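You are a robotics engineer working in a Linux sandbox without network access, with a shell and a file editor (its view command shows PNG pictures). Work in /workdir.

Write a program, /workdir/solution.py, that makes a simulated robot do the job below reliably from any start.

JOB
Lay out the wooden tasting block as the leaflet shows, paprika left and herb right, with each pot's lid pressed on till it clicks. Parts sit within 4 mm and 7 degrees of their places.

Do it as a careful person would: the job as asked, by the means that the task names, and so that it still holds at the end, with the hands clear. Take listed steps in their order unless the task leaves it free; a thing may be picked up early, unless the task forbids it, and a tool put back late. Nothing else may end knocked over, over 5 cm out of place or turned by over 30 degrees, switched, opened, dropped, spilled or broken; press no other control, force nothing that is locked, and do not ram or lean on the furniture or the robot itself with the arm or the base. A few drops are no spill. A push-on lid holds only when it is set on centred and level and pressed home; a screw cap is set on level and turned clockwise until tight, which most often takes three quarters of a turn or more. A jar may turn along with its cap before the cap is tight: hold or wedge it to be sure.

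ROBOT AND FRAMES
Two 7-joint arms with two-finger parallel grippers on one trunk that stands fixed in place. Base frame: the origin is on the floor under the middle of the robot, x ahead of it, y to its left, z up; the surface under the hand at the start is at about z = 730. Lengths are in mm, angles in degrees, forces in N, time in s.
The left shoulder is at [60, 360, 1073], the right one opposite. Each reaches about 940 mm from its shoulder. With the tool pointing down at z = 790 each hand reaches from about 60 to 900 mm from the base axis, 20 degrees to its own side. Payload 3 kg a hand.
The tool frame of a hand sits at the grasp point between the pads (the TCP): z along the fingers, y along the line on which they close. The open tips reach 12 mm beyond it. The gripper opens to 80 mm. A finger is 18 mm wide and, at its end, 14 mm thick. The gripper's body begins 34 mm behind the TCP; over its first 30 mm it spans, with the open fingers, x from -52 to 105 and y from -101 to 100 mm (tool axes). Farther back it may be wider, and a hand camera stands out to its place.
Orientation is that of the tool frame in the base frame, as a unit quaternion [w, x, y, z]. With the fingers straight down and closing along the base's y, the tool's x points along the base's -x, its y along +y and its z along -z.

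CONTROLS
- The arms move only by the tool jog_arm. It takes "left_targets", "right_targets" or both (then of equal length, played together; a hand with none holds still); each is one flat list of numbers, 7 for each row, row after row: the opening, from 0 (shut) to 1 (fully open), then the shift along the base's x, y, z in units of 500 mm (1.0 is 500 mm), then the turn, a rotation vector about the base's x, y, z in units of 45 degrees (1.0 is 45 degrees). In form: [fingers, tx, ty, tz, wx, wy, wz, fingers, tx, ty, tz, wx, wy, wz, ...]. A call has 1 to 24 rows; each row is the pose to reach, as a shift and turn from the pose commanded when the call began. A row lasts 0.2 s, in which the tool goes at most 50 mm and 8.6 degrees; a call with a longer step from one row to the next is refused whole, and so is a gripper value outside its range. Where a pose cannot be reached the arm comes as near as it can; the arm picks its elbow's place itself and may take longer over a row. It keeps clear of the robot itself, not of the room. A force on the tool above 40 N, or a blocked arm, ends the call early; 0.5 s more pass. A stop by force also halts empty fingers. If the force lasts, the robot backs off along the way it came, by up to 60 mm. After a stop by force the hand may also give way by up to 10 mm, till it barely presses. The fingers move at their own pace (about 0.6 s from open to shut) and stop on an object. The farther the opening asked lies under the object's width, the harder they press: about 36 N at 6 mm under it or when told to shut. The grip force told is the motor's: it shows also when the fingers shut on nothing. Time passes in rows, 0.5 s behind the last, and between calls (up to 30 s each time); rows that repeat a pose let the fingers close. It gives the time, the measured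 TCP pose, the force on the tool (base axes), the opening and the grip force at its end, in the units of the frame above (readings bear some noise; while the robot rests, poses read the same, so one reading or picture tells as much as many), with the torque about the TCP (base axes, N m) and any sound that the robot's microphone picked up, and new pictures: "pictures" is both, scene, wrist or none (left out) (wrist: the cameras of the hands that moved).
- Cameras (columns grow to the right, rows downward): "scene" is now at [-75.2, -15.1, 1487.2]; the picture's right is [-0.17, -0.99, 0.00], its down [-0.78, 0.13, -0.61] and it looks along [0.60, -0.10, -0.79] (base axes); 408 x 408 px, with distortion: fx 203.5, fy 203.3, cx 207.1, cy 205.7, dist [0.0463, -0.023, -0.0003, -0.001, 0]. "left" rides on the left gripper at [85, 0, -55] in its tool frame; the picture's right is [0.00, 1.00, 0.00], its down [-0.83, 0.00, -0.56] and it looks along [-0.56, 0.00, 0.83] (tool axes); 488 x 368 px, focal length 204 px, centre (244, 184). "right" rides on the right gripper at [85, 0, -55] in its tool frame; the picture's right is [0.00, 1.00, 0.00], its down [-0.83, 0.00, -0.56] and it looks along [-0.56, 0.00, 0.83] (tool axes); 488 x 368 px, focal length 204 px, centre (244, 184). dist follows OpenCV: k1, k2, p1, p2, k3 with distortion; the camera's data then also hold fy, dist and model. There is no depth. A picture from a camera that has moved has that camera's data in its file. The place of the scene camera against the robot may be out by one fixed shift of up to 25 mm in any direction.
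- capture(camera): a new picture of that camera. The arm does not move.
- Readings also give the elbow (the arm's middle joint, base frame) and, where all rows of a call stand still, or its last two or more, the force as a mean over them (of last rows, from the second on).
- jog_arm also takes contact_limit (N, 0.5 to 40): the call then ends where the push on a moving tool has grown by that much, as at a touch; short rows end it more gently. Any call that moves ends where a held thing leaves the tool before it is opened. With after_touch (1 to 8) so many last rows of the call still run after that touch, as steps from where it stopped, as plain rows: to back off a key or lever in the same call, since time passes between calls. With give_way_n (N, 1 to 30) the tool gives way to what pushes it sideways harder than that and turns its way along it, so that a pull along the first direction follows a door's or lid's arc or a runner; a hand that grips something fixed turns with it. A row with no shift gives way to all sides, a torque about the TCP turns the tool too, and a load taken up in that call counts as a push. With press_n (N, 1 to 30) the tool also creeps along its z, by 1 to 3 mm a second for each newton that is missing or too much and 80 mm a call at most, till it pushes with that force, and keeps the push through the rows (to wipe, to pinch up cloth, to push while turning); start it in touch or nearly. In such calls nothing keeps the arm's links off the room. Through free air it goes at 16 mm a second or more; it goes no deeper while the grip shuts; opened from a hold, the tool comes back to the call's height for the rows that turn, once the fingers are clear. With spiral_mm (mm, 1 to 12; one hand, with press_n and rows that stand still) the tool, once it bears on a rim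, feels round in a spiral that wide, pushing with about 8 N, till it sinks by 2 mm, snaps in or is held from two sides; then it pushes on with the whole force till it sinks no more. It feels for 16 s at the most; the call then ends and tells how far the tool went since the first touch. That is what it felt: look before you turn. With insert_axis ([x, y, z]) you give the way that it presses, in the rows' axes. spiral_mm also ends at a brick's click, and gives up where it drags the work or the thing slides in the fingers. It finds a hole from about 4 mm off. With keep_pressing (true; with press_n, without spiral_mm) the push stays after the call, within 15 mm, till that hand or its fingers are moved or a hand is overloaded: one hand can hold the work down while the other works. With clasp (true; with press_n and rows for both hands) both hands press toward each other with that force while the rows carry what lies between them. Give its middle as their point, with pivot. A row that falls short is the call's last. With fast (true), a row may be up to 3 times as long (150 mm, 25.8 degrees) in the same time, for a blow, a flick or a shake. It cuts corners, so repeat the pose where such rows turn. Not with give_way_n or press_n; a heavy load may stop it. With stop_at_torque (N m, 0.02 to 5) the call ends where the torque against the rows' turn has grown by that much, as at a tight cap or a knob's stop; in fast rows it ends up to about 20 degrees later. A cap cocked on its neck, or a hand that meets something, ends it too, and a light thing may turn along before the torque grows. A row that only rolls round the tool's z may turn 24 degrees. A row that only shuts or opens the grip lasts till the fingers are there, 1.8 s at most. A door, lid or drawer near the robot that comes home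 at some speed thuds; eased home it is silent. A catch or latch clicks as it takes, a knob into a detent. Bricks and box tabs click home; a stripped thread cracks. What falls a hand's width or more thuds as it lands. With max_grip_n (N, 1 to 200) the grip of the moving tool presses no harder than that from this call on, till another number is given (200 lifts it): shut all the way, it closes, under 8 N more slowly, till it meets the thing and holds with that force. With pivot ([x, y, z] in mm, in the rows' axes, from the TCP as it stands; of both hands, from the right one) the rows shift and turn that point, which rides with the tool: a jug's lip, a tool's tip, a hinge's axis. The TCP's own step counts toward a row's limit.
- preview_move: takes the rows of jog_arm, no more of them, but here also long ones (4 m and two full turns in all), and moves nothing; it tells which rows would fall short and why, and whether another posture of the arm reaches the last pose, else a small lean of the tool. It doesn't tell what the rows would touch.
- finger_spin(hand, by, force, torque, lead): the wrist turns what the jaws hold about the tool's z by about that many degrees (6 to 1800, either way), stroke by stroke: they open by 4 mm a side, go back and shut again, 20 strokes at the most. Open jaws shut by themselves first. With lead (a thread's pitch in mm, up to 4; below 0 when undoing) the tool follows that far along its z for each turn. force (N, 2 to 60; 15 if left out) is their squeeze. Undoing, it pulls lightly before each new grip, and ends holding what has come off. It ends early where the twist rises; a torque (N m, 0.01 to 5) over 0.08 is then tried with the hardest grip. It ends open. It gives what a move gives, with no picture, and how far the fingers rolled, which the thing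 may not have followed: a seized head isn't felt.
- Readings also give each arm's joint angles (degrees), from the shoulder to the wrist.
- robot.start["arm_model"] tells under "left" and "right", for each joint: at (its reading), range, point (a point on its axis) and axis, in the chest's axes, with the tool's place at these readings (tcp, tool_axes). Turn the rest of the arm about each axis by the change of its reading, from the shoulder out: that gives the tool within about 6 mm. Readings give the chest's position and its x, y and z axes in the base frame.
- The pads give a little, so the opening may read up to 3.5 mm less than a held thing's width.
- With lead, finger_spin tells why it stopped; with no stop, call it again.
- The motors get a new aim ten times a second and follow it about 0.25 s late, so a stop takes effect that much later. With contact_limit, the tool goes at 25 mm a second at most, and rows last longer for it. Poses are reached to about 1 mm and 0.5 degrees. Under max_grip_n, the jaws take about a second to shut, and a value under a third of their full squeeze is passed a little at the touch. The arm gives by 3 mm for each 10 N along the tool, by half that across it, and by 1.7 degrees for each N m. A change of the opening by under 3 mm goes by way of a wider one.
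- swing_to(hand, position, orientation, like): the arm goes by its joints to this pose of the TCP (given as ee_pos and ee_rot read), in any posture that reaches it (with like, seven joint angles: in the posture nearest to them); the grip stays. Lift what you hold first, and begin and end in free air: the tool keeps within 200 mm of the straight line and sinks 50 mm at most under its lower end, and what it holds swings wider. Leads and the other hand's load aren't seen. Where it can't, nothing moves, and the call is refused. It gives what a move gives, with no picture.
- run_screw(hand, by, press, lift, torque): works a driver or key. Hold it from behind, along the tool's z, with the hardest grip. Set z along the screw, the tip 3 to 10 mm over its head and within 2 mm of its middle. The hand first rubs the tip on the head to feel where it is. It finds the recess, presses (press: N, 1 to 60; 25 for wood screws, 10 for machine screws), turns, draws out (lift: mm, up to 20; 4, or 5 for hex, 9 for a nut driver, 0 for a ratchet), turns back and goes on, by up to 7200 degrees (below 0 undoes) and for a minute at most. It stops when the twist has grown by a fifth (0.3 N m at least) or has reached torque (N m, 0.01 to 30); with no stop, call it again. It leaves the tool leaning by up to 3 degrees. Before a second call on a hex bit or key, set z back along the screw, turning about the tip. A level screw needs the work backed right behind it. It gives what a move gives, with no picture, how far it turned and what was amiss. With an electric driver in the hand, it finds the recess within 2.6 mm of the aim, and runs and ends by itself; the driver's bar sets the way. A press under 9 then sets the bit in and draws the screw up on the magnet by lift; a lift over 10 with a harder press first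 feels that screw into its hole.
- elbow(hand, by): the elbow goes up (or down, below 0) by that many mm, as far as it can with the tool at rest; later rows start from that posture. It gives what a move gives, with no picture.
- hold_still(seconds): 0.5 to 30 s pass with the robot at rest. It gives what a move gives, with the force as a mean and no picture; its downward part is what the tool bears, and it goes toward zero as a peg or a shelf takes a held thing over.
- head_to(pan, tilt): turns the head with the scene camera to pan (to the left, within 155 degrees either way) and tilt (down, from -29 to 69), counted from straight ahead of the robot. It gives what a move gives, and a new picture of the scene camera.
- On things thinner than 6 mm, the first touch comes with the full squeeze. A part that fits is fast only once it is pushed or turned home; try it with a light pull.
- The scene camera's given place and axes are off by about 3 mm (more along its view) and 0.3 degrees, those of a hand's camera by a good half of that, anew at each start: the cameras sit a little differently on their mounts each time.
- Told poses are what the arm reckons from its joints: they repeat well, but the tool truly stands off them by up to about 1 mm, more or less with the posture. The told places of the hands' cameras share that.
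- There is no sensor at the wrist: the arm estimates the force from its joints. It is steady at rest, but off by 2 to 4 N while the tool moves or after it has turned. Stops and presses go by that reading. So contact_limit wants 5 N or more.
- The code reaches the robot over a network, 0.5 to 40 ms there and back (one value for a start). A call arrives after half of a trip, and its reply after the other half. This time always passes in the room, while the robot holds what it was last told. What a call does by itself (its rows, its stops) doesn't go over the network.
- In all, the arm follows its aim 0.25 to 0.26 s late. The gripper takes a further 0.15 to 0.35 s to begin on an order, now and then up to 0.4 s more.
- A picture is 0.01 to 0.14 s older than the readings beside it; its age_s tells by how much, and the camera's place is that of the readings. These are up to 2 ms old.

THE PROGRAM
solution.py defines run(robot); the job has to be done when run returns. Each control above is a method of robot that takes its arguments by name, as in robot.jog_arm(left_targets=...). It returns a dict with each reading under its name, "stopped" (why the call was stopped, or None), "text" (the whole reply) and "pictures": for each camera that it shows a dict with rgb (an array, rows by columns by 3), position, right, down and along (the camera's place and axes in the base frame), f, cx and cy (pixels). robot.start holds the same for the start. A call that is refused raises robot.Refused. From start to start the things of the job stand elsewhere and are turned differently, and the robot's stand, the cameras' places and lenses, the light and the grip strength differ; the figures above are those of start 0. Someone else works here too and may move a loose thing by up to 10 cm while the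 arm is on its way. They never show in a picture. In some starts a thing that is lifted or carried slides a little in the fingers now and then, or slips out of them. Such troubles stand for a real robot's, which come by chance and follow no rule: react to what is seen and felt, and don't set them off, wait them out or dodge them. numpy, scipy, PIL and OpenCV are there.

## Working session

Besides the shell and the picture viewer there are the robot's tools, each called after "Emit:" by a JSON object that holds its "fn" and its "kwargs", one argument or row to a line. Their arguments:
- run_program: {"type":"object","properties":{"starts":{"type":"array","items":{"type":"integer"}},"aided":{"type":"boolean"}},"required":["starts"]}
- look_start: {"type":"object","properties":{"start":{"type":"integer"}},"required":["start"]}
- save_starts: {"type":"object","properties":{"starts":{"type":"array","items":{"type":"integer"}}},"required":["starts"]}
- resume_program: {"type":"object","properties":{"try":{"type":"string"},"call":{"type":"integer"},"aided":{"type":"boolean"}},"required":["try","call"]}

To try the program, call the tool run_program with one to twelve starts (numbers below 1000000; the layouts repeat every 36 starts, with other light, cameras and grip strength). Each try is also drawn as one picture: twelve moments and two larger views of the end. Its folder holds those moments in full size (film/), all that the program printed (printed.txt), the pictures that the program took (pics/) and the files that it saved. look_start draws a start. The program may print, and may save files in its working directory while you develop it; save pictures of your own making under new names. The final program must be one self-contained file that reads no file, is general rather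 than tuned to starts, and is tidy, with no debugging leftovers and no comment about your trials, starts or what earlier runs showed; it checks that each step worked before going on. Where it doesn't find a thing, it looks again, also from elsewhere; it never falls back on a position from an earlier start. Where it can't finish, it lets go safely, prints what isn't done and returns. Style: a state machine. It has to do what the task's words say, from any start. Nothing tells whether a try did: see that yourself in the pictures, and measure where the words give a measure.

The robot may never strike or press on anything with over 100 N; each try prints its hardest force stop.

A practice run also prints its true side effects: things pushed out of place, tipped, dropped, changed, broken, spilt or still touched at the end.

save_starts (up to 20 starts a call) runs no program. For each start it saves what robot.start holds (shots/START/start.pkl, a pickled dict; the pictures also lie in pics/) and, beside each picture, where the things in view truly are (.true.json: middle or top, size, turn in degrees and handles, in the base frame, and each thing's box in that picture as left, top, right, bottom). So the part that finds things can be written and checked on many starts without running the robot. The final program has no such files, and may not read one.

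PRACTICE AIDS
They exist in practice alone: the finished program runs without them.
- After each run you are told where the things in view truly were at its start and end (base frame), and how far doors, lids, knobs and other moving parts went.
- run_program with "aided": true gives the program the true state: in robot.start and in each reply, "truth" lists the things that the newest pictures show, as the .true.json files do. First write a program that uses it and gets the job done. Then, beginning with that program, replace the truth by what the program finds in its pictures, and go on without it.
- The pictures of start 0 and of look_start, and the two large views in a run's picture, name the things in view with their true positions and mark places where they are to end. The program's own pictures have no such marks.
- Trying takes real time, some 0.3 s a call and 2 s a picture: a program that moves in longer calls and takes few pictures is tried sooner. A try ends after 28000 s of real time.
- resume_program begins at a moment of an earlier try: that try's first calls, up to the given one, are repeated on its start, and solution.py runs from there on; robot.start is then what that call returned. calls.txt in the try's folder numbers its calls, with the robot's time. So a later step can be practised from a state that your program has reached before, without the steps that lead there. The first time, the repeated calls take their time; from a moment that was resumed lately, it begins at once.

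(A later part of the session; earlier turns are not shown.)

```bash
cd /workdir; cat src/c_plan.py; grep -n -i "lid" runs/029_start278/notes.txt | head -40
```

```text
from e_scene import *

# Per kind: the height of the grasp point over the foot, and the part's width between the pads there.
GRASP_HEIGHT = {"cracker": 59.0, "sign": 56.0, "spoon": 60.0, "pot": 33.0, "lid": 13.5}
GRASP_WIDTH = {"cracker": 3.2, "sign": 4.0, "spoon": 8.0, "pot": 44.0, "lid": 50.5}
# The yaws at which the fingers close on a part's faces; a round part has one on every side.
FACE_YAWS = {"cracker": (90, 270), "sign": (0, 180), "spoon": (0, 180), **dict.fromkeys(ROUND, range(0, 360, 15))}
# Where a part can be pinched as it lies: the point, the part's axis along which the fingers close, the width.
PINCHES = {
    "cracker": [((0, y, z), 0, 3.2) for y in (-18, 0, 18) for z in (10, 18, 33, 49, 57)]
    + [((0, 0, z), 1, 54.0) for z in (12, 18, 33, 49, 55)] + [((0, y, 33.5), 2, 67.0) for y in (-13, 0, 13)],
    "sign": [((0, 0, z), axis, width) for z in (11, 18, 25) for axis, width in ((0, 14.0), (1, 4.0))]
    + [((x, 0, 52), 1, 4.0) for x in (-13, 0, 13)] + [((0, 0, 52), 0, 42.0), ((0, 0, 32), 2, 64.0)],
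    "spoon": [((0, 0, z), 0, 8.0) for z in (12, 20, 30, 44)] + [((0, 0, 69), 0, 20.0)],
    "pot": [((0, 0, 8), 0, 44.0)],
    "lid": [],
}
MEETING_POINT = (520.0, 0.0, 970.0)


@dataclass(eq=False)
class Place:
    """Where a part is to stand, in the frame of the thing that takes it (the board, to set it down a while)."""
    kind: str
    flavour: str | None
    carrier: Thing
    local: np.ndarray

    @property
    def pose(self):
        return self.carrier.pose @ self.local

    @property
    def depth(self):
        return DEPTH.get(self.carrier.kind, 0.0)

    def takes(self, part):
        return part.kind == self.kind and (part.flavour == self.flavour or None in (part.flavour, self.flavour))


def leaflet_places(scene):
    """The places of all parts, in the leaflet's order."""
    places = []
    for kind, flavour in STEPS:
        if kind == "lid":
            pot = next(pot for pot in scene.all("pot") if pot.flavour == flavour)
            places.append(Place(kind, flavour, pot, shift(z=HEIGHT["pot"] - DEPTH["pot"])))
        else:
            side = -1 if flavour == "paprika" else 1
            places += [Place(kind, flavour, scene.block, shift(side * x, y, -DEPTH["block"]))
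                       for x, y, *_ in BLOCK_OPENINGS[kind]]
    return places


@dataclass
class Grasp:
    """The tool's pose in a part's frame, the part's width between the pads, and what the grasp's oddness costs.
    The fingers come wider open by room, and may stop short by slack. Only a plain grasp can put a part in."""
    pose: np.ndarray
    width: float
    cost: float
    plain: bool = True
    room: float = 0.0
    slack: float = 3.5

    @property
    def open_to_take(self):
        return min(80.0, self.width + min(14.0, 3 * self.width) + self.room)

    @property
    def open_to_leave(self):
        return self.width + min(8.0, 2 * self.width)


@dataclass
class Transfer:
    """One hand takes a part to a place, and spins it on the way. Putting it in has failed so many times."""
    cost: float
    arm: Arm = None
    part: Thing = None
    place: Place = None
    grasp: Grasp = None
    spin: float = 0.0
    failures: int = 0

    @property
    def take(self):
        return self.part.pose @ self.grasp.pose

    @property
    def put(self):
        return self.place.pose @ turn("z", self.spin) @ self.grasp.pose

    @property
    def holding(self):
        return max(1.0, self.grasp.width - 5) < self.arm.opening < self.grasp.width + 2.3


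def lifted(pose, height):
    """A tool's pose, moved up in the plane of its pads."""
    return shift(*height * unit(UP - pose[2, 1] * pose[:3, 1])) @ pose


def plain_grasps(kind):
    """Ways to hold an upright part, the plainest first."""
    found, height, width = [], GRASP_HEIGHT[kind], GRASP_WIDTH[kind]
    if kind in ROUND:
        for tilt in (0, 8, -8, 16, -16, 24, -24, 32, -32, 40, -40, 46, -46, 52, -52):
            lean = np.radians(abs(tilt))
            tips = 12 * np.cos(lean) + 9.5 * np.sin(lean) - 12 if kind == "lid" else 0.0
            offsets = [(0, 0), (4, 0)] + [(0, 6)] * (abs(tilt) > 30) + [(4, 6), (5, 9)] * (kind == "pot" and abs(tilt) > 35)
            for up, back in offsets:
                pose = tool_pose((-back * np.sign(tilt), 0, height + tips + up), 0, tilt)
                found.append(Grasp(pose, width, abs(tilt) + 2 * up + 1.5 * back))
    else:
        asides = {"cracker": (0, 12, -12), "sign": (0, 9, -9), "spoon": (0,)}[kind]
        for yaw, tilt, up, aside in product(FACE_YAWS[kind], (0, 8, -8, 16, -16, 23, -23, 30, -30, 36, -36), (0, 4, 8), asides):
            pose = turn("z", yaw) @ tool_pose((aside, 0, height + up), 0, tilt)
            found.append(Grasp(pose, width, abs(tilt) + 1.5 * up + abs(aside)))
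    return sorted(found, key=lambda grasp: grasp.cost)


def takeover_grasps(kind):
    """Ways to take a part from the other hand: by its top, or a thin one by its side or foot, to pass it back."""
    side = 18 * (kind == "cracker")
    tops = [(abs(tilt) + 2 * up, (0, 0, GRASP_HEIGHT[kind] + up), tilt) for tilt in (0, 16, -16, 30, -30) for up in (0, 5)]
    others = [(90, (-side, 0, 13), 90), (100, (0, 0, 8), 180), (110, (-side, 0, 10), 125), (120, (side, 0, 10), -125),
              (130, (-side, 0, 33), 90), (160, (-side, 0, 56), 90), (170, (side, 0, 56), -90)]
    return [Grasp(turn("z", yaw) @ tool_pose(point, 0, tilt), GRASP_WIDTH[kind], cost, abs(tilt) < 90, room=16)
            for cost, point, tilt in tops + others * (kind in THIN) for yaw in FACE_YAWS[kind]]


GRASPS = {kind: plain_grasps(kind) for kind in THIN + ROUND}
TAKEOVERS = {kind: takeover_grasps(kind) for kind in THIN + ROUND}


def pose_cost(arm, pose, opening, obstacles):
    """What it costs to bring the tool down to a pose; infinity where it would not get there untouched."""
    if arm.kinematics.spare_reach(pose) < 3:
        return np.inf
    fingers, body = gripper_gaps(pose, opening, obstacles, BOARD_Z)
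    if fingers < 2 or body < 4:
        return np.inf
    strain = arm.kinematics.strain(pose)
    if strain < np.inf and lean_of(pose) < 155:
        body = min(body, arm.kinematics.wrist_gap(pose, obstacles))
    return np.inf if body < 4 else max(0.0, 4 - fingers) * 2 + max(0.0, 14 - body) * 1.5 + strain


def best_spin(arm, grasp, pose, spins, opening, obstacles):
    """The cheapest of some spins (None for any) that make no difference to a part at a pose, and its cost."""
    ahead = np.degrees(np.arctan2(*(pose[:2, 3] - arm.kinematics.shoulder[:2])[::-1]))
    stride = 5 if lean_of(grasp.pose) < 145 else 15
    spins = spins or [(0.0, ahead - tool_angles(pose @ grasp.pose)[0] + spin) for spin in range(0, 360, stride)]
    best = np.inf, None
    options = [(extra + 0.02 * abs(wrap(tool_angles(pose @ turn("z", spin) @ grasp.pose)[0] - ahead)), spin)
               for extra, spin in spins]
    for extra, spin in sorted(options):
        if extra < best[0]:
            cost = extra + pose_cost(arm, pose @ turn("z", spin) @ grasp.pose, opening, obstacles)
            if cost < best[0]:
                best = cost, spin
    return best


def near(points, pose):
    return points[np.linalg.norm(points[:, :2] - pose[:2, 3], axis=1) < 330]


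def spins_to_take(part):
    """A round part may be taken from any side, but a leaning one only by its two level sides."""
    if part.kind in THIN:
        return [(0.0, 0)]
    downhill = np.degrees(np.arctan2(part.pose[2, 1], part.pose[2, 0]))
    return None if lean_of(part.pose) < 8 else [(0.0, downhill), (0.0, downhill + 180)]


def spins_to_leave(kind):
    return None if kind in ROUND else [(0.0, 0)] + [(40.0, 180)] * (kind == "cracker")


def plan_direct(arms, part, place, obstacles, limit=np.inf):
    """The cheapest way to take a part to a place in one go; one without an arm if none is under the limit."""
    at_start, at_goal = near(obstacles, part.pose), near(obstacles, place.pose)
    best = Transfer(limit)
    for grasp, arm in product(GRASPS[part.kind], arms):
        cost = grasp.cost + 3 * arm.parked
        if cost < best.cost:
            taking, first = best_spin(arm, grasp, part.pose, spins_to_take(part), grasp.open_to_take, at_start)
            if cost + taking < best.cost:
                leaving, last = best_spin(arm, grasp, place.pose, spins_to_leave(part.kind), grasp.open_to_leave, at_goal)
                if cost + taking + leaving < best.cost:
                    spun = replace(grasp, pose=turn("z", first) @ grasp.pose)
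                    best = Transfer(cost + taking + leaving, arm, part, place, spun, last - first)
    return best


def plan_onward(transfers, places, obstacles):
    """The way to the first of some places that a part reaches with the hand and grasp of any of some transfers."""
    for place, transfer in product(places, transfers):
        cost, spin = best_spin(transfer.arm, transfer.grasp, place.pose, spins_to_leave(place.kind),
                               transfer.grasp.open_to_leave, near(obstacles, place.pose))
        if cost < np.inf:
            return replace(transfer, cost=cost, place=place, spin=spin)
    return None


def pinches(part):
    """Ways to pinch a part from above as it lies, each with the pose to which the tool must be free to go.
    From there it feels its way on, so that the tips find the surface under a flat part."""
    for point, axis, width in PINCHES[part.kind]:
        closing = part.pose[:3, axis]
        level = width > 5 and abs(closing[2]) < min(0.75, 10 / width)
        yaw, bank = np.degrees([np.arctan2(-closing[0], closing[1]), 0.0 if level else np.arcsin(closing[2])])
        for side, tilt, short, room in product((1, -1), (0, 14, -14, 28, -28, 42, -42), (0, 5, 9, 13, 17), (8, 0)):
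            if abs(bank) < 50:
                tool = tool_pose(apply(part.pose, point), yaw + 90 * (1 - side), tilt, side * bank)
                cost = 0.6 * abs(tilt) + 0.5 * abs(bank) + short - room
                grasp = inverse(part.pose) @ tool @ shift(z=-min(short, 4))
                yield Grasp(grasp, width, cost, False, room, max(short, 4)), tool @ shift(z=-short)


def takeovers(kind, grasp):
    """The grasps with which the other hand keeps clear of one that holds a part; on a round one they cross."""
    hand = apply(grasp.pose, gripper_points(grasp.open_to_leave))
    for other in TAKEOVERS[kind]:
        _, parallel, alongside = (other.pose[:3, :3] * grasp.pose[:3, :3]).sum(0)
        if alongside < 0.5 and (kind in THIN or abs(parallel) < 0.14):
            if min(gripper_gaps(other.pose, other.open_to_take, hand)) > 6:
                yield other


def plan_pinch(arms, part, place, obstacles, limit):
    """The cheapest way to pick a part up as it lies, for the other hand to take it over."""
    obstacles, own, best = near(obstacles, part.pose), apply(part.pose, POINTS[part.kind]), Transfer(limit)
    for grasp, free in sorted(pinches(part), key=lambda item: item[0].cost):
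        if grasp.cost + 60 >= best.cost:
            break
        path = (lifted(part.pose @ grasp.pose, height) for height in (0, 12, 24, 36))
        if (all(min(gripper_gaps(pose, grasp.open_to_take, own)) > 2.5 for pose in path)
                and gripper_gaps(free, grasp.width, obstacles)[0] > 0.5):
            missed = sum(distance(free, miss) < 25 and angle_between(free, miss) < 10 for miss in part.misses)
            for arm in arms:
                cost = grasp.cost + 60 + 30 * missed + pose_cost(arm, free, grasp.open_to_take, obstacles)
                following = next(takeovers(part.kind, grasp), None) if cost < best.cost else None
                if following and cost + following.cost / 2 < best.cost:
                    best = Transfer(cost + following.cost / 2, arm, part, place, grasp)
    return best


def meeting_pose(*transfers):
    """A pose of a part in free air at which two hands, each from its own side, hold it with ease."""
    turns = Rotation.from_quat(np.random.default_rng(0).normal(size=(6000, 4))).as_matrix()
    awkwardness = 0.0
    for transfer in transfers:
        tools = turns @ transfer.grasp.pose[:3, :3]
        awkwardness += (np.abs(tools[:, 2, 1]) > 0.8) - tools[:, :, 2] @ [0.25, 0.8 * transfer.arm.kinematics.inward, -0.55]
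    for rotation in turns[np.argsort(awkwardness)[:200]]:
        pose = shift(*MEETING_POINT)
        pose[:3, :3] = rotation
        if all(transfer.arm.kinematics.strain(pose @ transfer.grasp.pose @ shift(z=-back)) < 5
               for transfer in transfers for back in (0, 90)):
            return pose
    raise Setback("the hands cannot meet")


def plan_takeover(transfer, arm, places, obstacles):
    """How another hand takes a part over: so that it can put it in one of some places, or else can pass it back."""
    options = [replace(transfer, arm=arm, grasp=grasp) for grasp in takeovers(transfer.part.kind, transfer.grasp)]
    return (plan_onward([option for option in options if option.grasp.plain], places, obstacles)
            or next((option for option in options if not option.grasp.plain), None))


def resting_places(scene, arms, part):
    """Free spots for a part on the board and just before it, first those that both hands reach best."""
    obstacles = scene.obstacles(part)
    spots = [shift(x, y) for x, y, _ in patch(BOARD_SIZE[0] - 80, BOARD_SIZE[1] - 70, 0, 35)]
    spots += [shift(x, -BOARD_SIZE[1] / 2 - 50, TABLE_Z - BOARD_Z) for x in np.linspace(-280, 280, 9)]
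    places = [Place(part.kind, part.flavour, scene.board, spot) for spot in spots]
    places = [place for place in places if np.linalg.norm(obstacles[:, :2] - place.pose[:2, 3], axis=1).min() > 42]
    return sorted(places, key=lambda place: -min(arm.kinematics.spare_reach(tool_pose(place.pose[:3, 3])) for arm in arms))


def plan(scene, arms, part, place):
    """The next transfer that brings a part to its place: straight there, or by way of a rest or the other hand."""
    obstacles = scene.obstacles(part)
    if part.astray:
        floor = patch(170, 170, 0, 4) + part.middle[:3, 3]
        obstacles = np.vstack([obstacles, np.c_[floor[:, :2], scene.ground(floor, part)]])
    upright = lean_of(part.pose) < (50 if part.kind in THIN else 8)
    best = plan_direct(arms, part, place, obstacles) if upright else Transfer(np.inf)
    if part.astray:
        pinch = plan_pinch(arms, part, place, obstacles, best.cost)
        best = pinch if pinch.arm else best
    if part.kind in ROUND and best.cost > 45:
        for rest in resting_places(scene, arms, part)[:16]:
            onward = plan_direct(arms, Thing(part.kind, part.flavour, rest.pose), place, obstacles, best.cost - 25)
            if onward.arm:
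                first = plan_direct(arms, part, rest, obstacles, 2 * (best.cost - 25 - onward.cost))
                if first.arm:
                    best = replace(first, cost=first.cost / 2 + 25 + onward.cost)
    return best
11:  72.0 #50     paprika lid (898.7 -460.1 740.0 y0.0 l0.0) 
12:  72.0 #50     herb lid (835.8 175.7 735.6 y-0.3 l17.0) 
178: 460.0 #300   plan paprika lid right cost 30 tilt 24 from (898.7 -460.1 740.0 y0.0 l0.0) to paprika pot (684.7 -125.6 777.0 y-91.9 l0.0) spin 119 
179: 460.0 #300 APPROACH PAPRIKA LID pic 64
180: 464.3 #304     fit paprika lid 1 n39 s0.93 l0.93 d0.26 a1.00 move -1.3 0.8 -0.00 (897.4 -459.3 740.0 y-0.0 l0.0)
181: 466.7 #306     fit paprika lid 2 n84 s0.99 l1.00 d0.15 a1.00 move 0.1 0.1 0.00 (897.4 -459.2 740.0 y-0.0 l0.0)
182: 466.7 #306 GRASP PAPRIKA LID pic 66
184: 475.5 #311 CARRY PAPRIKA LID pic 66
187: 481.4 #317 PRESS_LID PAPRIKA LID pic 68
191: 488.2 #320 RELEASE PAPRIKA LID pic 68
```

```bash
cd /workdir; cat src/a_geometry.py src/b_motion.py
```

```text
"""Lay out the cracker tasting block as its leaflet shows.

Lengths are in mm and angles in degrees. A pose is a 4 x 4 matrix. A part's frame has its origin in the
middle of its foot; the frame of the block or of a holder has it in the middle of the top face, with x to
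the right and y to the back as the leaflet draws them.
"""
from collections import Counter
from copy import copy
from dataclasses import dataclass, field, replace
from enum import Enum, auto
from itertools import product

import cv2
import numpy as np
from scipy.ndimage import gaussian_filter1d, maximum_filter, maximum_filter1d
from scipy.spatial.transform import Rotation

HANDS = ("left", "right")
FLAVOURS = ("paprika", "herb")

# ---------------------------------------------------------------------------------------------- the set

TABLE_Z, BOARD_Z = 730.0, 740.0
BOARD_SIZE = (720.0, 320.0)
BLOCK_SIZE = (260.0, 150.0, 24.0)
HOLDER_SIZE = (170.0, 75.0, 20.0)
THIN, ROUND = ("cracker", "sign", "spoon"), ("pot", "lid")

# Openings in the block's herb half (the paprika half mirrors it) and in a holder: x, y, width, length.
BLOCK_OPENINGS = {"cracker": [(22, 35, 4.6, 56.6), (48, 35, 4.6, 56.6), (74, 35, 4.6, 56.6)],
                  "sign": [(108, 35, 15.2, 5.2)], "pot": [(45, -38, 45.7, 45.7)], "spoon": [(104, -38, 9.2, 9.2)]}
HOLDER_OPENINGS = {"cracker": [(-67, 0, 4.6, 56.6), (-39, 0, 4.6, 56.6), (-11, 0, 4.6, 56.6)],
                   "sign": [(34, 18, 15.2, 5.2)], "spoon": [(67, -18, 9.2, 9.2)]}
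# How deep a part goes into the block or a holder, and a lid on to its pot.
DEPTH = {"block": 18.0, "holder": 16.0, "pot": 7.0}

# The leaflet's steps after the first, which is the block itself.
STEPS = [("cracker", "paprika"), ("cracker", "herb"), ("sign", "paprika"), ("sign", "herb"), ("pot", "paprika"),
         ("pot", "herb"), ("lid", "paprika"), ("lid", "herb"), ("spoon", "paprika"), ("spoon", "herb")]


# ---------------------------------------------------------------------------------------------- poses

def turn(axis, angle):
    pose = np.eye(4)
    pose[:3, :3] = Rotation.from_euler(axis, angle, degrees=True).as_matrix()
    return pose


def shift(x=0.0, y=0.0, z=0.0):
    pose = np.eye(4)
    pose[:3, 3] = x, y, z
    return pose


def planar(x, y, z, yaw):
    return shift(x, y, z) @ turn("z", yaw)


def inverse(pose):
    return np.linalg.inv(pose)


def apply(pose, points):
    return np.asarray(points, float) @ pose[:3, :3].T + pose[:3, 3]


def unit(vectors):
    return vectors / np.maximum(np.linalg.norm(vectors, axis=-1, keepdims=True), 1e-9)


def wrap(angle):
    return (angle + 180.0) % 360.0 - 180.0


def yaw_of(pose):
    return np.degrees(np.arctan2(pose[1, 0], pose[0, 0]))


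def rotation_between(start, end):
    return Rotation.from_matrix(end[:3, :3] @ start[:3, :3].T).as_rotvec(degrees=True)


def angle_between(start, end):
    return float(np.linalg.norm(rotation_between(start, end)))


def lean_of(pose):
    return np.degrees(np.arccos(np.clip(pose[2, 2], -1, 1)))


def distance(a, b):
    return float(np.linalg.norm(a[:3, 3] - b[:3, 3]))


def tool_pose(position, yaw=0.0, tilt=0.0, bank=0.0):
    """Fingers down, with the camera behind them when facing along yaw; tilt swings the tips ahead, bank aside."""
    return shift(*position) @ turn("ZXY", [yaw, bank, 180.0 - tilt])


def tool_angles(pose):
    yaw, bank, pitch = Rotation.from_matrix(pose[:3, :3]).as_euler("ZXY", degrees=True)
    return yaw, wrap(180.0 - pitch), bank


def box_points(low, high, spacing=5.0):
    """Points on the faces of a box."""
    axes = [np.linspace(a, b, int(np.ceil((b - a) / spacing)) + 1) for a, b in zip(low, high)]
    grid = np.stack(np.meshgrid(*axes, indexing="ij"), -1).reshape(-1, 3)
    return grid[(np.isclose(grid, low) | np.isclose(grid, high)).any(1)]


def cylinder_points(radius, low, high, spacing=4.0):
    angles = np.linspace(0, 2 * np.pi, max(8, int(2 * np.pi * radius / spacing)), endpoint=False)
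    ring = np.c_[np.cos(angles), np.sin(angles), np.zeros_like(angles)] * radius
    return np.vstack([ring + [0, 0, z] for z in np.linspace(low, high, int((high - low) / spacing) + 2)])


def slab_box(size):
    return (-size[0] / 2, -size[1] / 2, -size[2]), (size[0] / 2, size[1] / 2, 0)


# Each kind of thing as boxes (low and high corner), and as the points that a hand must keep clear of.
HEIGHT = {"cracker": 67.0, "sign": 64.0, "spoon": 82.0, "pot": 38.0, "lid": 11.5}
RADIUS = {"pot": 21.8, "lid": 25.3}
BOXES = {"board": [], "block": [slab_box(BLOCK_SIZE)], "holder": [slab_box(HOLDER_SIZE)],
         "cracker": [((-1.6, -27, 0), (1.6, 27, 67))],
         "sign": [((-7, -2, 0), (7, 2, 40)), ((-21, -2, 40), (21, 2, 64))],
         "spoon": [((-4, -4, 0), (4, 4, 58)), ((-10.5, -4, 60), (10.5, 3, 76)), ((-4, -4, 76), (4, 0, 82))],
         "pot": [((-20, -20, 0), (20, 20, 38))], "lid": [((-24, -24, 0), (24, 24, 12))]}
SHAPES = {"cracker": [((-1.4, -23, 0.5), (1.4, 23, 5)), ((-1.4, -26.5, 5), (1.4, 26.5, 62)), ((-1.4, -23, 62), (1.4, 23, 66.5))],
          "sign": BOXES["sign"],
          "spoon": [((-3.2, -3.2, 0), (3.2, 3.2, 58)), ((-9, -2.5, 58), (9, 2.5, 77)), ((-5, -2, 77), (5, 2, 82))]}
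# The leaflet leans behind the board: its pose in the board's frame, and its box.
LEAFLET = shift(0, 174, -10) @ turn("x", 63.3), (-215, 0, 0), (215, 300, 0)
POINTS = {"board": apply(LEAFLET[0], box_points(*LEAFLET[1:], 10.0)), "pot": cylinder_points(22, 0, 38), "lid": cylinder_points(25.5, 0, 12),
          **{kind: box_points(*BOXES[kind][0], 7.0) for kind in ("block", "holder")},
          **{kind: np.vstack([box_points(*box, 4.0) for box in BOXES[kind]]) for kind in THIN}}


def overturned(kind):
    """A part's pose when it is turned end for end, in the frame that it had before."""
    return shift(z=HEIGHT[kind]) @ turn("x" if kind == "cracker" else "y", 180)


# ---------------------------------------------------------------------------------------------- the arms

def gripper_boxes(opening):
    """The hand as boxes in the tool frame: low corners, high corners, and how many of them are fingers."""
    half = opening / 2
    fingers = [((-9.5, half, -8), (9.5, half + 14.5, 12)), ((-10, half + 6, -12), (10, half + 17.5, -8)),
               ((-11, half + 8, -17), (11, half + 21, -12)), ((-13, half + 9, -34), (13, half + 27, -17))]
    fingers += [((a[0], -b[1], a[2]), (b[0], -a[1], b[2])) for a, b in fingers]
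    body = [((-19, -102, -52), (19, 102, -34)), ((-31, -105, -125), (31, 105, -50)),
            ((72, -19, -86), (108, 19, -46)), ((25, -9, -102), (80, 9, -64)), ((-54, -19, -88), (-28, 19, -42)),
            ((-75, -75, -270), (75, 75, -115))]
    low, high = np.array(fingers + body, float).transpose(1, 0, 2)
    return low, high, len(fingers)


def gripper_points(opening):
    low, high, count = gripper_boxes(opening)
    return np.vstack([box_points(*box, 6.0 if i < count else 15.0) for i, box in enumerate(zip(low, high))])


def box_gaps(points, low, high):
    """The distance from each box to the nearest point."""
    if not len(points):
        return np.full(len(low), np.inf)
    outside = np.maximum(low[:, None] - points, points - high[:, None])
    return (np.linalg.norm(np.maximum(outside, 0), axis=2) + np.minimum(outside.max(2), 0)).min(1)


def gripper_gaps(pose, opening, points, floor=-np.inf):
    """The room that the fingers and the body of a hand leave to the points, and the body to the floor."""
    low, high, count = gripper_boxes(opening)
    local = apply(inverse(pose), points)
    gaps = box_gaps(local[(np.abs(local[:, :2]) < 140).all(1) & (local[:, 2] < 45)], low, high)
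    up = pose[2, :3]
    lowest = pose[2, 3] + np.minimum(low * up, high * up).sum(1)
    return gaps[:count].min(), min(gaps[count:].min(), lowest[count:].min() - floor)


class Kinematics:
    """One arm's joints. Postures keep the elbow swung inward, away from the walls and shelves."""

    SWIVEL = 22.0

    def __init__(self, model, chest):
        self.rest = np.array(model["at"], float)
        self.limits = np.array(model["range"], float)
        self.points = apply(chest, model["point"])
        self.axes = unit(np.array(model["axis"], float) @ chest[:3, :3].T)
        self.tool = shift(*apply(chest, model["tcp"]))
        self.tool[:3, :3] = chest[:3, :3] @ Rotation.from_matrix(np.array(model["tool_axes"]).T).as_matrix()
        self.shoulder = self.points[0]
        self.inward = -np.sign(self.shoulder[1])
        self.solved = {}
        wrist = self.points[4] - self.tool[:3, 3]
        self.wrist_back = -wrist @ self.tool[:3, 2]
        self.wrist_aside = np.sqrt(wrist @ wrist - self.wrist_back ** 2)
        self.span = np.linalg.norm(self.points[3] - self.shoulder) + np.linalg.norm(self.points[4] - self.points[3])

    def spare_reach(self, pose):
        """How far the arm is from being fully stretched at this pose."""
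        direction = pose[:3, 2]
        home = self.shoulder - pose[:3, 3] + self.wrist_back * direction
        return self.span - np.linalg.norm(home - self.wrist_aside * unit(home - (home @ direction) * direction))

    def drawn_in(self, pose):
        """A pose, moved toward the shoulder as far as it takes to reach it with a bent elbow."""
        return shift(*unit(self.shoulder - pose[:3, 3])[:2] * 1.2 * max(0.0, 20 - self.spare_reach(pose))) @ pose

    def forward(self, joints):
        """The tool's pose, and each joint's point and axis."""
        turns = Rotation.from_rotvec(self.axes * (joints - self.rest)[:, None], degrees=True).as_matrix()
        chain, link = np.eye(4), np.eye(4)
        points, axes = np.empty((7, 3)), np.empty((7, 3))
        for i, (point, rotation) in enumerate(zip(self.points, turns)):
            points[i], axes[i] = chain[:3, :3] @ point + chain[:3, 3], chain[:3, :3] @ self.axes[i]
            link[:3, :3], link[:3, 3] = rotation, point - rotation @ point
            chain = chain @ link
        return chain @ self.tool, points, axes

    def elbow_axes(self, wrist):
        along = unit(wrist - self.shoulder)
        side = unit(np.cross([0, 0, 1.0], along))
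        return side * self.inward, np.cross(along, side)

    def swivel(self, joints):
        _, points, _ = self.forward(joints)
        side, up = self.elbow_axes(points[4])
        return np.degrees(np.arctan2((points[3] - self.shoulder) @ side, (points[3] - self.shoulder) @ up))

    def solve(self, pose):
        """Joint angles for a pose, or None where it is out of reach."""
        key = tuple(np.round(np.r_[pose[:3, 3], 100 * pose[:3, 2]]))
        if key not in self.solved:
            self.solved[key] = self.aim(pose[:3, 3], pose[:3, 2])
        if self.solved[key] is None:
            return None
        joints = self.solved[key].copy()
        reached, _, axes = self.forward(joints)
        middle = self.limits[6].mean()
        joints[6] = middle + wrap(joints[6] + rotation_between(reached, pose) @ axes[6] - middle)
        return joints

    def aim(self, position, direction):
        """The first six joints bring the fingers to a position and direction; the last only rolls them."""
        ahead = position - self.shoulder
        bearing = np.degrees(np.arctan2(ahead[1] * self.inward, ahead[0]))
        joints = np.array([bearing + 35, 40, -40, 100, 25, 55, 0], float)
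        swivel = np.radians(self.SWIVEL)
        for _ in range(40):
            pose, points, axes = self.forward(joints)
            side, up = self.elbow_axes(points[4])
            normal = side * np.cos(swivel) - up * np.sin(swivel)
            error = np.r_[(position - pose[:3, 3]) / 300, direction - pose[:3, 2],
                          (self.shoulder - points[3]) @ normal / 300]
            if np.abs(error).max() < 5e-4:
                return joints if joints[3] > 30 else None
            share = (points[3] - self.shoulder) @ (points[4] - self.shoulder) / np.sum((points[4] - self.shoulder) ** 2)
            moves = np.cross(axes, points[3] - points) * (np.arange(7) < 3)[:, None]
            moves -= share * np.cross(axes, points[4] - points) * (np.arange(7) < 4)[:, None]
            jacobian = np.c_[np.cross(axes, pose[:3, 3] - points) / 300, np.cross(axes, pose[:3, 2]),
                             moves @ normal / 300][:6].T
            step = np.degrees(np.linalg.solve(jacobian.T @ jacobian + 1e-5 * np.eye(6), jacobian.T @ error))
            joints[:6] += step * min(1.0, 20.0 / np.abs(step).max())
        return None

    def slack(self, joints):
        return np.minimum(joints - self.limits[:, 0], self.limits[:, 1] - joints).min()

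    def wrist_gap(self, pose, points):
        """The room that the wrist's housing, a drum round the sixth axis, leaves to the points."""
        _, centres, axes = self.forward(self.solve(pose))
        offsets = points - centres[4]
        return np.linalg.norm(offsets - np.outer((offsets @ axes[5]).clip(-90, 10), axes[5]), axis=1).min() - 54

    def strain(self, pose):
        """What a pose costs: nothing when it is easy, more near a limit, infinity when out of reach."""
        joints = self.solve(pose) if self.spare_reach(pose) > 3 else None
        if joints is None:
            return np.inf
        slack = self.slack(joints)
        if slack < 10 or joints[3] < 39:
            return np.inf
        return max(0.0, 25 - slack) * 0.6 + max(0.0, 58 - joints[3]) * 0.8
from a_geometry import *

PARKING = {"left": (400.0, 500.0, 910.0), "right": (400.0, -500.0, 910.0)}


class Setback(Exception):
    """A step did not work out as planned."""


class Refusal(Setback):
    """The robot refused a call, and nothing moved."""


class Body:
    """The robot and its newest readings."""

    def __init__(self, robot):
        self.robot = robot
        self.reading = robot.start
        self.clicks = 0
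        chest = shift(*robot.start["chest position"])
        chest[:3, :3] = Rotation.from_matrix(np.array(robot.start["chest axes"]).T).as_matrix()
        self.arms = {name: Arm(self, name, Kinematics(robot.start["arm_model"][name], chest)) for name in HANDS}

    def call(self, control, **arguments):
        try:
            reply = getattr(self.robot, control)(**arguments)
        except self.robot.Refused as refusal:
            raise Refusal(f"{control} was refused: {refusal}") from refusal
        self.reading = {**self.reading, **reply}
        self.clicks += "snap" in str(reply.get("heard"))
        return reply


class Arm:
    """An arm with its hand. The bias corrects the places that it tells, the mount those of its camera."""

    TRAVEL_Z = 910.0

    def __init__(self, body, name, kinematics):
        self.body, self.name, self.kinematics = body, name, kinematics
        self.bias, self.mount = np.eye(4), np.eye(4)
        self.asked_opening = 80.0
        self.aim = self.pose
        self.parking = tool_pose(PARKING[name])

    @property
    def pose(self):
        w, x, y, z = self.body.reading[self.name + "_ee_rot"]
        pose = shift(*self.body.reading[self.name + "_ee_pos"])
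        pose[:3, :3] = Rotation.from_quat([x, y, z, w]).as_matrix()
        return self.bias @ pose

    @property
    def joints(self):
        return np.array(self.body.reading[self.name + "_joint angles"], float)

    @property
    def opening(self):
        return self.body.reading[self.name + "_opening"]

    @property
    def parked(self):
        return distance(self.pose, self.parking) < 10

    def correct(self, bias, mount):
        self.bias, self.aim, self.mount = bias @ self.bias, bias @ self.aim, self.mount @ mount

    def jog(self, poses, **options):
        """Pass through the poses, one a row, in one call. Rows count from the pose last asked for."""
        start, rows = self.aim, []
        for pose in poses:
            rows += [self.asked_opening / 80, *(pose[:3, 3] - start[:3, 3]) / 500, *rotation_between(start, pose) / 45]
        reply = self.body.call("jog_arm", **{self.name + "_targets": [float(v) for v in rows]}, **options)
        if "on the row's line" in (reply["stopped"] or ""):
            along = unit(poses[-1][:3, 3] - start[:3, 3])
            self.aim = shift(*along * (along @ (self.pose[:3, 3] - start[:3, 3]))) @ start
        else:
            self.aim = self.pose if reply["stopped"] or "press_n" in options else poses[-1]
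        return reply

    def line(self, goal, step=25.0, **options):
        """Go straight to a nearby pose; the reply tells whether the move was stopped."""
        start = self.aim
        spin = rotation_between(start, goal)
        count = min(23, int(max(distance(start, goal) / step, np.linalg.norm(spin) / 6)) + 1)
        poses = []
        for share in np.linspace(0, 1, count + 1)[1:]:
            pose = shift(*(start[:3, 3] + share * (goal[:3, 3] - start[:3, 3])))
            pose[:3, :3] = Rotation.from_rotvec(share * spin, degrees=True).as_matrix() @ start[:3, :3]
            poses.append(pose)
        return self.jog(poses + poses[-1:], **options)

    def go(self, goal, step=25.0, **options):
        """Go straight to a nearby pose through free air."""
        for _ in range(2):
            reply = self.line(goal, step, **options)
            if reply["stopped"]:
                raise Setback(f"the {self.name} hand was stopped: {reply['stopped']}")
            if distance(self.pose, goal) < 3:
                return
            self.aim = self.pose
        raise Setback(f"the {self.name} hand fell short")

    def touch(self, goal, force, step=2.5):
        """Go down to a pose, and a little beyond, till the hand bears on something; gives the height left."""
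        reply = self.line(shift(z=-6 - 0.4 * (force - 8)) @ goal, step, contact_limit=force)
        if "left the tool" in (reply["stopped"] or ""):
            raise Setback(f"the {self.name} hand lost its hold")
        return self.pose[2, 3] - goal[2, 3]

    def rise(self, height, step=20.0):
        if self.aim[2, 3] < height - 3:
            self.go(shift(z=height - self.aim[2, 3]) @ self.aim, step)

    def set_opening(self, opening, **options):
        self.asked_opening = opening
        return self.jog([self.aim], **options)

    def swing(self, joints, pose=None):
        pose = self.kinematics.forward(joints)[0] if pose is None else pose
        x, y, z, w = Rotation.from_matrix(pose[:3, :3]).as_quat()
        reply = self.body.call("swing_to", hand=self.name, position=(inverse(self.bias) @ pose)[:3, 3].tolist(),
                               orientation=[float(v) for v in (w, x, y, z)], like=[float(v) for v in joints])
        self.aim = self.pose if reply["stopped"] else pose
        if reply["stopped"]:
            raise Setback(f"the {self.name} arm was stopped: {reply['stopped']}")

    def unfold(self):
        """From any posture to one with the elbow ahead and inward, which all later moves keep."""
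        x, y, z = self.aim[:3, 3]
        if abs(y) > 510:
            self.go(shift(480 - x, 300 * np.sign(y) - y, max(0.0, 960 - z)) @ self.aim)
        self.swing(np.array([15.0 if self.name == "right" else 0.0, 12, 0, 104, 0, 64, 15]))
        self.swing(self.kinematics.solve(self.pose), self.pose)

    def route(self, goal):
        """Poses on the straight way to the goal, turning the way that the wrist allows, and their joint angles."""
        joints = self.kinematics.solve(goal)
        if joints is None:
            raise Setback(f"the {self.name} hand cannot reach that far")
        first, last = (np.r_[pose[:3, 3], tool_angles(pose)] for pose in (self.pose, goal))
        roll = (joints[6] - self.joints[6]) * np.sign(self.kinematics.forward(joints)[2][6, 2])
        last[3] += 360 * round((first[3] + roll - last[3]) / 360)
        poses = [self.kinematics.drawn_in(tool_pose(key[:3], *key[3:])) for key in np.linspace(first, last, 9)[1:-1]]
        return [(pose, self.kinematics.solve(pose)) for pose in poses] + [(goal, joints)]

    def keeps_to(self, way):
        """Whether one swing to the end of a way stays close to all of it."""
        end = way[-1][1]
        for share, (pose, _) in zip(np.linspace(0, 1, len(way) + 1)[1:], way[:-1]):
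            passed = self.kinematics.forward(self.joints + share * (end - self.joints))[0]
            if distance(passed, pose) > 45 or passed[2, 3] < pose[2, 3] - 10 or passed[:3, 2] @ pose[:3, 2] < 0.99:
                return False
        return True

    def follow(self, way):
        while way:
            stops = [i for i, (_, joints) in enumerate(way[:-1])
                     if joints is not None and self.kinematics.slack(joints) > 4 and joints[3] > 45] + [len(way) - 1]
            stop = max((i for i in stops if self.keeps_to(way[:i + 1])), default=stops[0])
            self.swing(way[stop][1], way[stop][0])
            way = way[stop + 1:]

    def travel(self, goal):
        """Up to a height that clears everything, then across to the goal, which lies at least that high.
        The arm comes to rest there, since a picture is a little older than the pose that is told with it."""
        self.rise(self.TRAVEL_Z)
        try:
            self.follow(self.route(goal))
        except Refusal:
            self.unfold()
            self.follow(self.route(goal))
        self.body.call("hold_still", seconds=0.5)

    def above(self, pose):
        return shift(z=max(0.0, self.TRAVEL_Z - pose[2, 3])) @ pose

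    def vantages(self, target, height=925.0):
        """Three poses at one point, as nearly over a target as the arm reaches, that see it from three sides."""
        ahead = target[:2, 3] - self.kinematics.shoulder[:2]
        bearing = np.degrees(np.arctan2(ahead[1], ahead[0]))
        for back in range(15, 600, 15):
            x, y = target[:2, 3] - back * unit(ahead)
            poses = [tool_pose((x, y, height), bearing + side) for side in (-65, 0, 65)]
            if all(self.kinematics.strain(pose) < 8 for pose in poses):
                return poses
        raise Setback(f"the {self.name} hand cannot look there")
```

```bash
cd /workdir; cat src/e_scene.py; cat tmp/dev.py; cat tmp/mk.sh
```

```text
from b_motion import *
from d_vision import *


def patch(width, length, z, spacing):
    xs, ys = (np.linspace(-side / 2, side / 2, int(side / spacing) + 1) for side in (width, length))
    return np.stack(np.meshgrid(xs, ys, z), -1).reshape(-1, 3)


# Points at which a thing has its own tint, which is its flavour where no other is named.
SKIN = {"board": patch(680, 280, 0, 30), "block": patch(245, 135, 0, 15), "holder": patch(160, 65, 0, 10),
        "pot": patch(24, 24, HEIGHT["pot"], 4), "lid": np.vstack([cylinder_points(r, 10, 10) for r in (8, 15, 22)]),
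        "cracker": np.vstack([patch(0, 48, 66, 2), *(patch(0, 52, z, 52) for z in range(36, 64, 4))]),
        "sign": POINTS["sign"][::2], "spoon": POINTS["spoon"][::2]}
TINT = {"board": "white", "block": "wood", "holder": "dark", "spoon": "wood"}
TABLE_AREA = (380.0, -650.0), (1000.0, 400.0)
MAY_LEAN = (6.0, 6.0, 6.0, 15.0, 15.0, 3.0)


@dataclass(eq=False)
class Thing:
    """A thing, with its pose in the frame of what carries it: another thing, a hand, or nothing.
    Misses are the tool's poses at which taking it failed."""
    kind: str
    flavour: str | None
    local: np.ndarray
    carrier: object = None
    lost: bool = False
    clicked: bool = False
    tumbled: bool = False
    misses: list = field(default_factory=list)

    def __str__(self):
        return f"{self.flavour or ''} {self.kind}".strip()

    @property
    def pose(self):
        return self.local if self.carrier is None else self.carrier.pose @ self.local

    def set_pose(self, pose):
        self.local = pose if self.carrier is None else inverse(self.carrier.pose) @ pose

    def put_on(self, carrier, local):
        self.carrier, self.local = carrier, local

    def let_go(self):
        self.put_on(None, self.pose)
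        self.lost = self.tumbled = True

    @property
    def held(self):
        return isinstance(self.carrier, Arm)

    @property
    def astray(self):
        """Whether this is a thin part that is neither seated nor held, or a round one that has toppled."""
        return self.carrier is None and (self.kind in THIN or lean_of(self.pose) > 30)

    @property
    def middle(self):
        return self.pose @ shift(z=HEIGHT.get(self.kind, 0.0) / 2)

    @property
    def tint(self):
        return TINT.get(self.kind, self.flavour)

    @property
    def looks(self):
        return LOOKS[self.kind, self.flavour]

    @property
    def solids(self):
        margin = 2.5 * (self.kind in THIN + ROUND)
        return [(self.pose, np.array(low) - margin, np.array(high) + margin) for low, high in BOXES[self.kind]]


def area_around(pose, reach):
    return pose[:2, 3] - reach, pose[:2, 3] + reach


def spun_level(pose):
    """A pose, spun about its z axis by the least that makes its x axis level."""
    return pose @ turn("z", wrap(2 * np.degrees(np.arctan2(-pose[2, 0], pose[2, 1]))) / 2)


def likeliest(thing, pose):
    """Of the poses in which a part looks the same, the likeliest one. The top of a cracker or lid is its higher
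    end or, where it lies flat, the end that is farther from where its foot was. A spoon lies on its bowl's flat."""
    if thing.kind in ("cracker", "lid"):
        ends = pose, pose @ overturned(thing.kind)
        pose = min(ends, key=lean_of if abs(pose[2, 2]) > 0.45 else lambda end: np.linalg.norm((end - thing.pose)[:2, 3]))
    if thing.kind in ROUND or thing.kind == "spoon" and lean_of(pose) > 50:
        return spun_level(pose)
    return min(pose, pose @ turn("z", 180), key=lambda front: angle_between(thing.pose, front))


class Scene:
    """What is known of the things on the table."""

    def __init__(self):
        self.things = []
        self.board = self.block = None

    def all(self, kind):
        return [thing for thing in self.things if thing.kind == kind]

    def others(self, *left_out):
        return [thing for thing in self.things if not (thing.lost or thing.held or thing in left_out)]

    def solids(self, thing):
        """What may hide a thing."""
        below = [thing.carrier] if thing.kind == "lid" else []
        return [solid for other in self.others(thing, *below) for solid in other.solids]

    def obstacles(self, *left_out):
        return np.vstack([apply(thing.pose, POINTS[thing.kind]) for thing in self.others(*left_out)])

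    @property
    def board_solid(self):
        return self.board.pose, *slab_box((*BOARD_SIZE, BOARD_Z - TABLE_Z))

    def ground(self, points, *left_out):
        """The height of the highest thing at each point, as seen from above."""
        heights = np.full(points.shape[:-1], TABLE_Z)
        for pose, low, high in [self.board_solid] + [solid for thing in self.others(*left_out) for solid in thing.solids]:
            if lean_of(pose) < 20:
                x, y = np.moveaxis((points[..., :2] - pose[:2, 3]) @ pose[:2, :2], -1, 0)
                over = (low[0] < x) & (x < high[0]) & (low[1] < y) & (y < high[1])
                heights = np.maximum(heights, over * (pose[2, 3] + high[2]))
        return heights

    def inside_board(self, pose):
        """How far a place lies inside the board's edge."""
        return (np.array(BOARD_SIZE) / 2 - np.abs(apply(inverse(self.board.pose), pose[:3, 3])[:2])).min()

    def share(self, thing, views, tint=None):
        """The share of a thing that has the right tint, of all that is in sight and not before its like."""
        tint = tint or thing.tint
        if tint is None:
            return max(self.share(thing, views, flavour) for flavour in FLAVOURS)
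        points, matches = apply(thing.pose, SKIN[thing.kind]), []
        alike = [solid for other in self.others(thing) if other.tint == tint and other.kind in THIN + ROUND
                 for solid in other.solids] if thing.kind in THIN else []
        for view in views:
            seen = view.sees(points, self.solids(thing)) & view.sees(points + 90 * unit(points - view.eye), alike)
            matches += list(view.tint_gaps(points[seen], tint) < 2.5)
        return np.mean(matches) if len(matches) >= 10 else 0.0

    def try_at(self, thing, pose, views):
        """Fit a thing near a pose and leave it there; gives the fit, and the share of it that has the right tint."""
        thing.set_pose(pose)
        solids = self.solids(thing)
        best = fit(thing.looks, pose, views, solids, MAY_LEAN if lean_of(pose) > 5 else ON_LEVEL)
        if thing.kind == "lid" and thing.carrier is None and best.support < 0.8:
            leaning = fit(thing.looks, best.pose, views, solids, MAY_LEAN, reaches=(8, 6, 4, 3, 2, 1.5, 1.5))
            best = leaning if leaning.support > best.support + 0.15 and leaning.pose[2, 3] > TABLE_Z - 3 else best
        thing.set_pose(best.pose)
        return best, self.share(thing, views) * (best.count >= 15)

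    def measure(self, thing, views):
        """Refine the pose of a thing that should be about where it was; tells whether it is."""
        before = thing.pose
        least, least_last, most_doubt = (0.4, 0.4, 2.5) if thing.kind in ROUND else (0.45, 0.2, 1.0)
        for recent in (views, views[-1:])[:len(views)]:
            found, share = self.try_at(thing, before, recent)
            if share > 0.35 and found.support > least and found.last_support > least_last and found.doubt < most_doubt:
                return True
        thing.set_pose(before)
        return False

    def gapes(self, part, views):
        """Whether the opening in which a part should stand is dark and empty."""
        height = DEPTH[part.carrier.kind] + 0.5
        rings = [apply(part.pose, cylinder_points(radius, height, height)) for radius in (1.5, 8)]
        shades = [np.divide(*(np.median(view.sample(view.project(ring)[None])) + 1 for ring in rings))
                  for view in views if view.sees(rings[0], self.solids(part)).all()]
        return bool(shades) and np.median(shades) < 0.18

    def confirm(self, thing, views):
        """Whether a thing is where it is thought to be. On the block, a spoon's tint alone does not tell."""
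        if thing.kind == "spoon" and thing.carrier is self.block and self.gapes(thing, views):
            return False
        return self.share(thing, views) > 0.25 if thing.kind in THIN or thing.clicked else self.measure(thing, views)

    def stances(self, thing, pose):
        """The poses that a thing may have where it shows from above."""
        if thing.kind in ROUND:
            inside = self.inside_board(pose)
            return [pose] * int(inside > -30) + [shift(z=TABLE_Z - BOARD_Z) @ pose] * int(-130 < inside < -15)
        if thing.kind == "board":
            return [pose if pose[0, 1] > 0 else pose @ turn("z", 180)]
        return [pose, pose @ turn("z", 180)]

    def find(self, thing, views, area):
        """Look for a thing, with what it carries, anywhere in an area; tells whether it was found."""
        before, rated = thing.local, []
        load = [part for part in self.others() if part.carrier is thing]
        foot = {"block": BOARD_Z + BLOCK_SIZE[2], "holder": BOARD_Z + HOLDER_SIZE[2]}.get(thing.kind, BOARD_Z)
        taken = [other.pose for other in self.others(thing) if other.kind in (thing.kind, *ROUND) and other.carrier is None]
        for pose in search(thing.looks, views, foot, area, 2 if thing.kind in ("board", "block") else 8):
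            if all(distance(pose, other) > 35 for other in taken):
                for stance in self.stances(thing, pose):
                    found, share = self.try_at(thing, stance, views)
                    agreement = found.support * share
                    if load and agreement > 0.2:
                        agreement *= np.sqrt(np.mean([self.share(part, views) for part in load]))
                    rated.append((agreement, thing.local))
        agreement, local = max(rated, key=lambda item: item[0], default=(0, None))
        thing.lost = agreement < {"board": 0.2, "lid": 0.55, "pot": 0.3}.get(thing.kind, 0.4)
        thing.local = before if thing.lost else local
        return not thing.lost

    def settle(self, thing, views):
        """Fit a round part level on the ground or, failing that, as it seems to lie; gives the fit's support."""
        pose = thing.pose
        x, y, _ = apply(pose, UP * HEIGHT[thing.kind])
        level = shift(x, y, self.ground(cylinder_points(15, 0, 0) + [x, y, 0], thing).max())
        support = self.try_at(thing, level, views)[0].support if thing.carrier is None and lean_of(pose) < 25 else 0.0
        return support if support > 0.7 else self.try_at(thing, pose, views)[0].support

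    def find_again(self, thing, views, places, area):
        """Look for a lost thing in an area; a part may be seated at one of some places, or lie anyhow.
        It is left at the best guess, and a round one is checked by its edges."""
        if thing.kind not in THIN + ROUND:
            return self.find(thing, views, area)
        table, leaflet = (shift(z=TABLE_Z), *slab_box((4000, 4000, 10))), (self.board.pose @ LEAFLET[0], *LEAFLET[1:])
        alike = [leaflet] + [solid for other in self.others(thing) if other.tint == thing.tint for solid in other.solids]
        silhouettes = Silhouettes(thing.kind, thing.tint, views, [table, leaflet, self.board_solid, *self.solids(thing)],
                                  alike + [table] * (thing.tint == "wood"), lambda points: self.ground(points, thing))
        pose, quality = silhouettes.search(area, [place.pose for place in places])
        seat = next((place for place in places if np.allclose(place.pose, pose)), None)
        thing.put_on(*((seat.carrier, seat.local) if seat else (None, likeliest(thing, pose))))
        if thing.kind in ROUND:
            thing.lost = quality * self.settle(thing, views) < 0.2
        else:
            thing.lost = not (self.confirm(thing, views) if seat else quality > 0.35)
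        return not thing.lost

    def add(self, kind, flavour, views):
        """Look for one more thing of the set; a holder comes full, and its parts' tints tell their flavours."""
        thing = Thing(kind, flavour, np.eye(4))
        parts = [Thing(part, None, shift(x, y, -DEPTH[kind]), thing)
                 for part, openings in HOLDER_OPENINGS.items() for x, y, *_ in openings if kind == "holder"]
        self.things += [thing, *parts]
        self.find(thing, views, TABLE_AREA)
        for part in parts:
            if part.kind != "spoon" and not thing.lost:
                part.flavour = max(FLAVOURS, key=lambda tint: self.share(part, views, tint))
            part.lost = thing.lost or self.share(part, views) < 0.25
        return thing

    def find_block(self, views):
        self.things = []
        self.block = self.add("block", None, views)
        return not self.block.lost

    def take_stock(self, views):
        """Look for everything else; tells whether the set is complete."""
        self.things = [self.block]
        self.board = self.add("board", None, views)
        for kind, flavours in (("holder", (None, None)), ("lid", FLAVOURS), ("pot", FLAVOURS)):
            for flavour in flavours:
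                self.add(kind, flavour, views)
        found = Counter((thing.kind, thing.flavour) for thing in self.others())
        return not self.board.lost and all(
            found[kind, flavour] == (3 if kind == "cracker" else 1)
            for kind, flavour in STEPS if kind != "spoon") and found["spoon", None] == 2
import pickle, time, traceback
LOG, CALLS, NOTES = [], [], []
CUR = {'state': '', 'job': None}
def note(*a):
    j = CUR['job']
    NOTES.append('%6.1f #%d ' % (j.body.reading['time_s'], len(CALLS)) + ' '.join(str(x) for x in a))
def fmt(p):
    return '(%.1f %.1f %.1f y%.1f l%.1f)' % (*p[:3, 3], yaw_of(p), lean_of(p))
class Proxy:
    def __init__(s, r): s._r = r; s.start = r.start; s.Refused = r.Refused
    def __getattr__(s, n):
        f = getattr(s._r, n)
        def g(**k):
            r = f(**k); CALLS.append((n, k, {a: b for a, b in r.items() if a not in ('pictures', 'truth')}))
            if n == 'capture':
                P = dict(r['pictures'][k['camera']]); j = CUR['job']
                P['tag'] = CUR['state']; P['truth'] = r.get('truth'); P['t'] = j.body.reading['time_s']; P['call'] = len(CALLS)
                if k['camera'] != 'scene':
                    arm = j.body.arms[k['camera']]
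                    P['ee'] = arm.pose[:3, 3]; P['R'] = arm.pose[:3, :3]; P['opening'] = arm.opening; P['hand'] = arm.name; P['mount'] = arm.mount; P['bias'] = arm.bias
                    P['things'] = [(t.kind, t.flavour, t.pose, t.lost, t.held, j.scene.things.index(t.carrier) if t.carrier in j.scene.things else None) for t in j.scene.things]
                LOG.append(P)
            if r.get('heard'): note('  HEARD', r['heard'])
            if r.get('stopped') and 'as much as was asked' not in r['stopped']: note('  STOPPED', r['stopped'])
            return r
        return g
def _wrap_state(name):
    f = getattr(Job, name)
    def g(self):
        t = self.transfer
        CUR['state'] = name + (' %s' % t.part if t and t.part and name not in ('choose', 'inspect', 'seek', 'finish') else '')
        note(CUR['state'].upper(), 'pic', len(LOG))
        try: r = f(self)
        except Setback as e:
            note('  SETBACK', e); raise
        if name in ('choose', 'divert') and r.name in ('APPROACH', 'CARRY'):
            t = self.transfer
            note('  plan', t.part, t.arm.name, 'cost %.0f' % t.cost, 'tilt %.0f' % tool_angles(t.take)[1], 'from', fmt(t.part.pose), 'to', t.place.carrier, fmt(t.place.pose), 'spin %.0f' % t.spin, '' if t.grasp.plain else 'PINCH w%.0f at %s' % (t.grasp.width, t.grasp.pose[:3, 3].round()))
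        if name == 'take_over':
            t = self.transfer; note('  taken', t.arm.name, t.grasp.plain, t.grasp.pose[:3, 3].round(), 'op', t.arm.opening, self.partner.arm.opening, 'F', self.body.reading[t.arm.name + '_wrist_force'])
        if name == 'grasp': note('  held op', self.transfer.arm.opening)
        if name == 'calibrate':
            for a in self.arms: note('  mount', a.name, np.round(a.bias[:3, 3], 1), np.round(a.mount[:3, 3], 2), np.round(rotation_between(np.eye(4), a.mount), 2))
        if name in ('take_stock', 'seek'):
            for t in self.scene.things:
                if name == 'take_stock' and t.carrier is None or t.lost or t.astray: note('   ', t, fmt(t.pose), 'LOST' * bool(t.lost))
        return r
    setattr(Job, name, g)
for _s in State:
    if _s.name != 'DONE': _wrap_state(_s.name.lower())
_try_at = Scene.try_at
def _ta(self, thing, pose, views):
    r = _try_at(self, thing, pose, views)
    if not CUR['state'].startswith(('survey', 'take_stock')):
        d = inverse(pose) @ r[0].pose
        note('    fit', thing, len(views), 'n%d s%.2f l%.2f d%.2f a%.2f' % (r[0].count, r[0].support, r[0].last_support, r[0].doubt, r[1]), 'move %.1f %.1f %.2f' % (d[0, 3], d[1, 3], yaw_of(d)), fmt(r[0].pose))
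    return r
Scene.try_at = _ta
_search = Silhouettes.search
def _ss(self, area, likely):
    r = _search(self, area, likely); note('    silhouette', self.kind, len(self.views), 'q%.2f' % r[1], fmt(r[0]), 'seat' * any(r[0] is p for p in likely)); return r
Silhouettes.search = _ss
_confirm = Scene.confirm
def _cf(self, thing, views):
    r = _confirm(self, thing, views)
    if thing.kind in THIN: note('    confirm', thing, r, '%.2f' % self.share(thing, views))
    return r
Scene.confirm = _cf
_touch = Arm.touch
def _tc(self, goal, force, step=2.5):
    r = _touch(self, goal, force, step); note('    touch', force, 'left %.1f' % r, 'op', self.opening); return r
Arm.touch = _tc
def run(robot):
    t0 = time.process_time()
    job = Job(Proxy(robot)); CUR['job'] = job
    try: job.run()
    except Exception:
        print(traceback.format_exc()[-900:])
    finally:
        note('END cpu %.0f' % (time.process_time() - t0))
        open('notes.txt', 'w').write('\n'.join(NOTES) + '\n')
        pickle.dump(LOG, open('log.pkl', 'wb')); pickle.dump(CALLS, open('calls.pkl', 'wb'))
cd /workdir && python3 tmp/build.py src/a_geometry.py src/b_motion.py src/d_vision.py src/e_scene.py src/c_plan.py src/f_job.py $1 && python3 -c "import solution" && wc -l solution.py; rm -rf /workdir/__pycache__
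```

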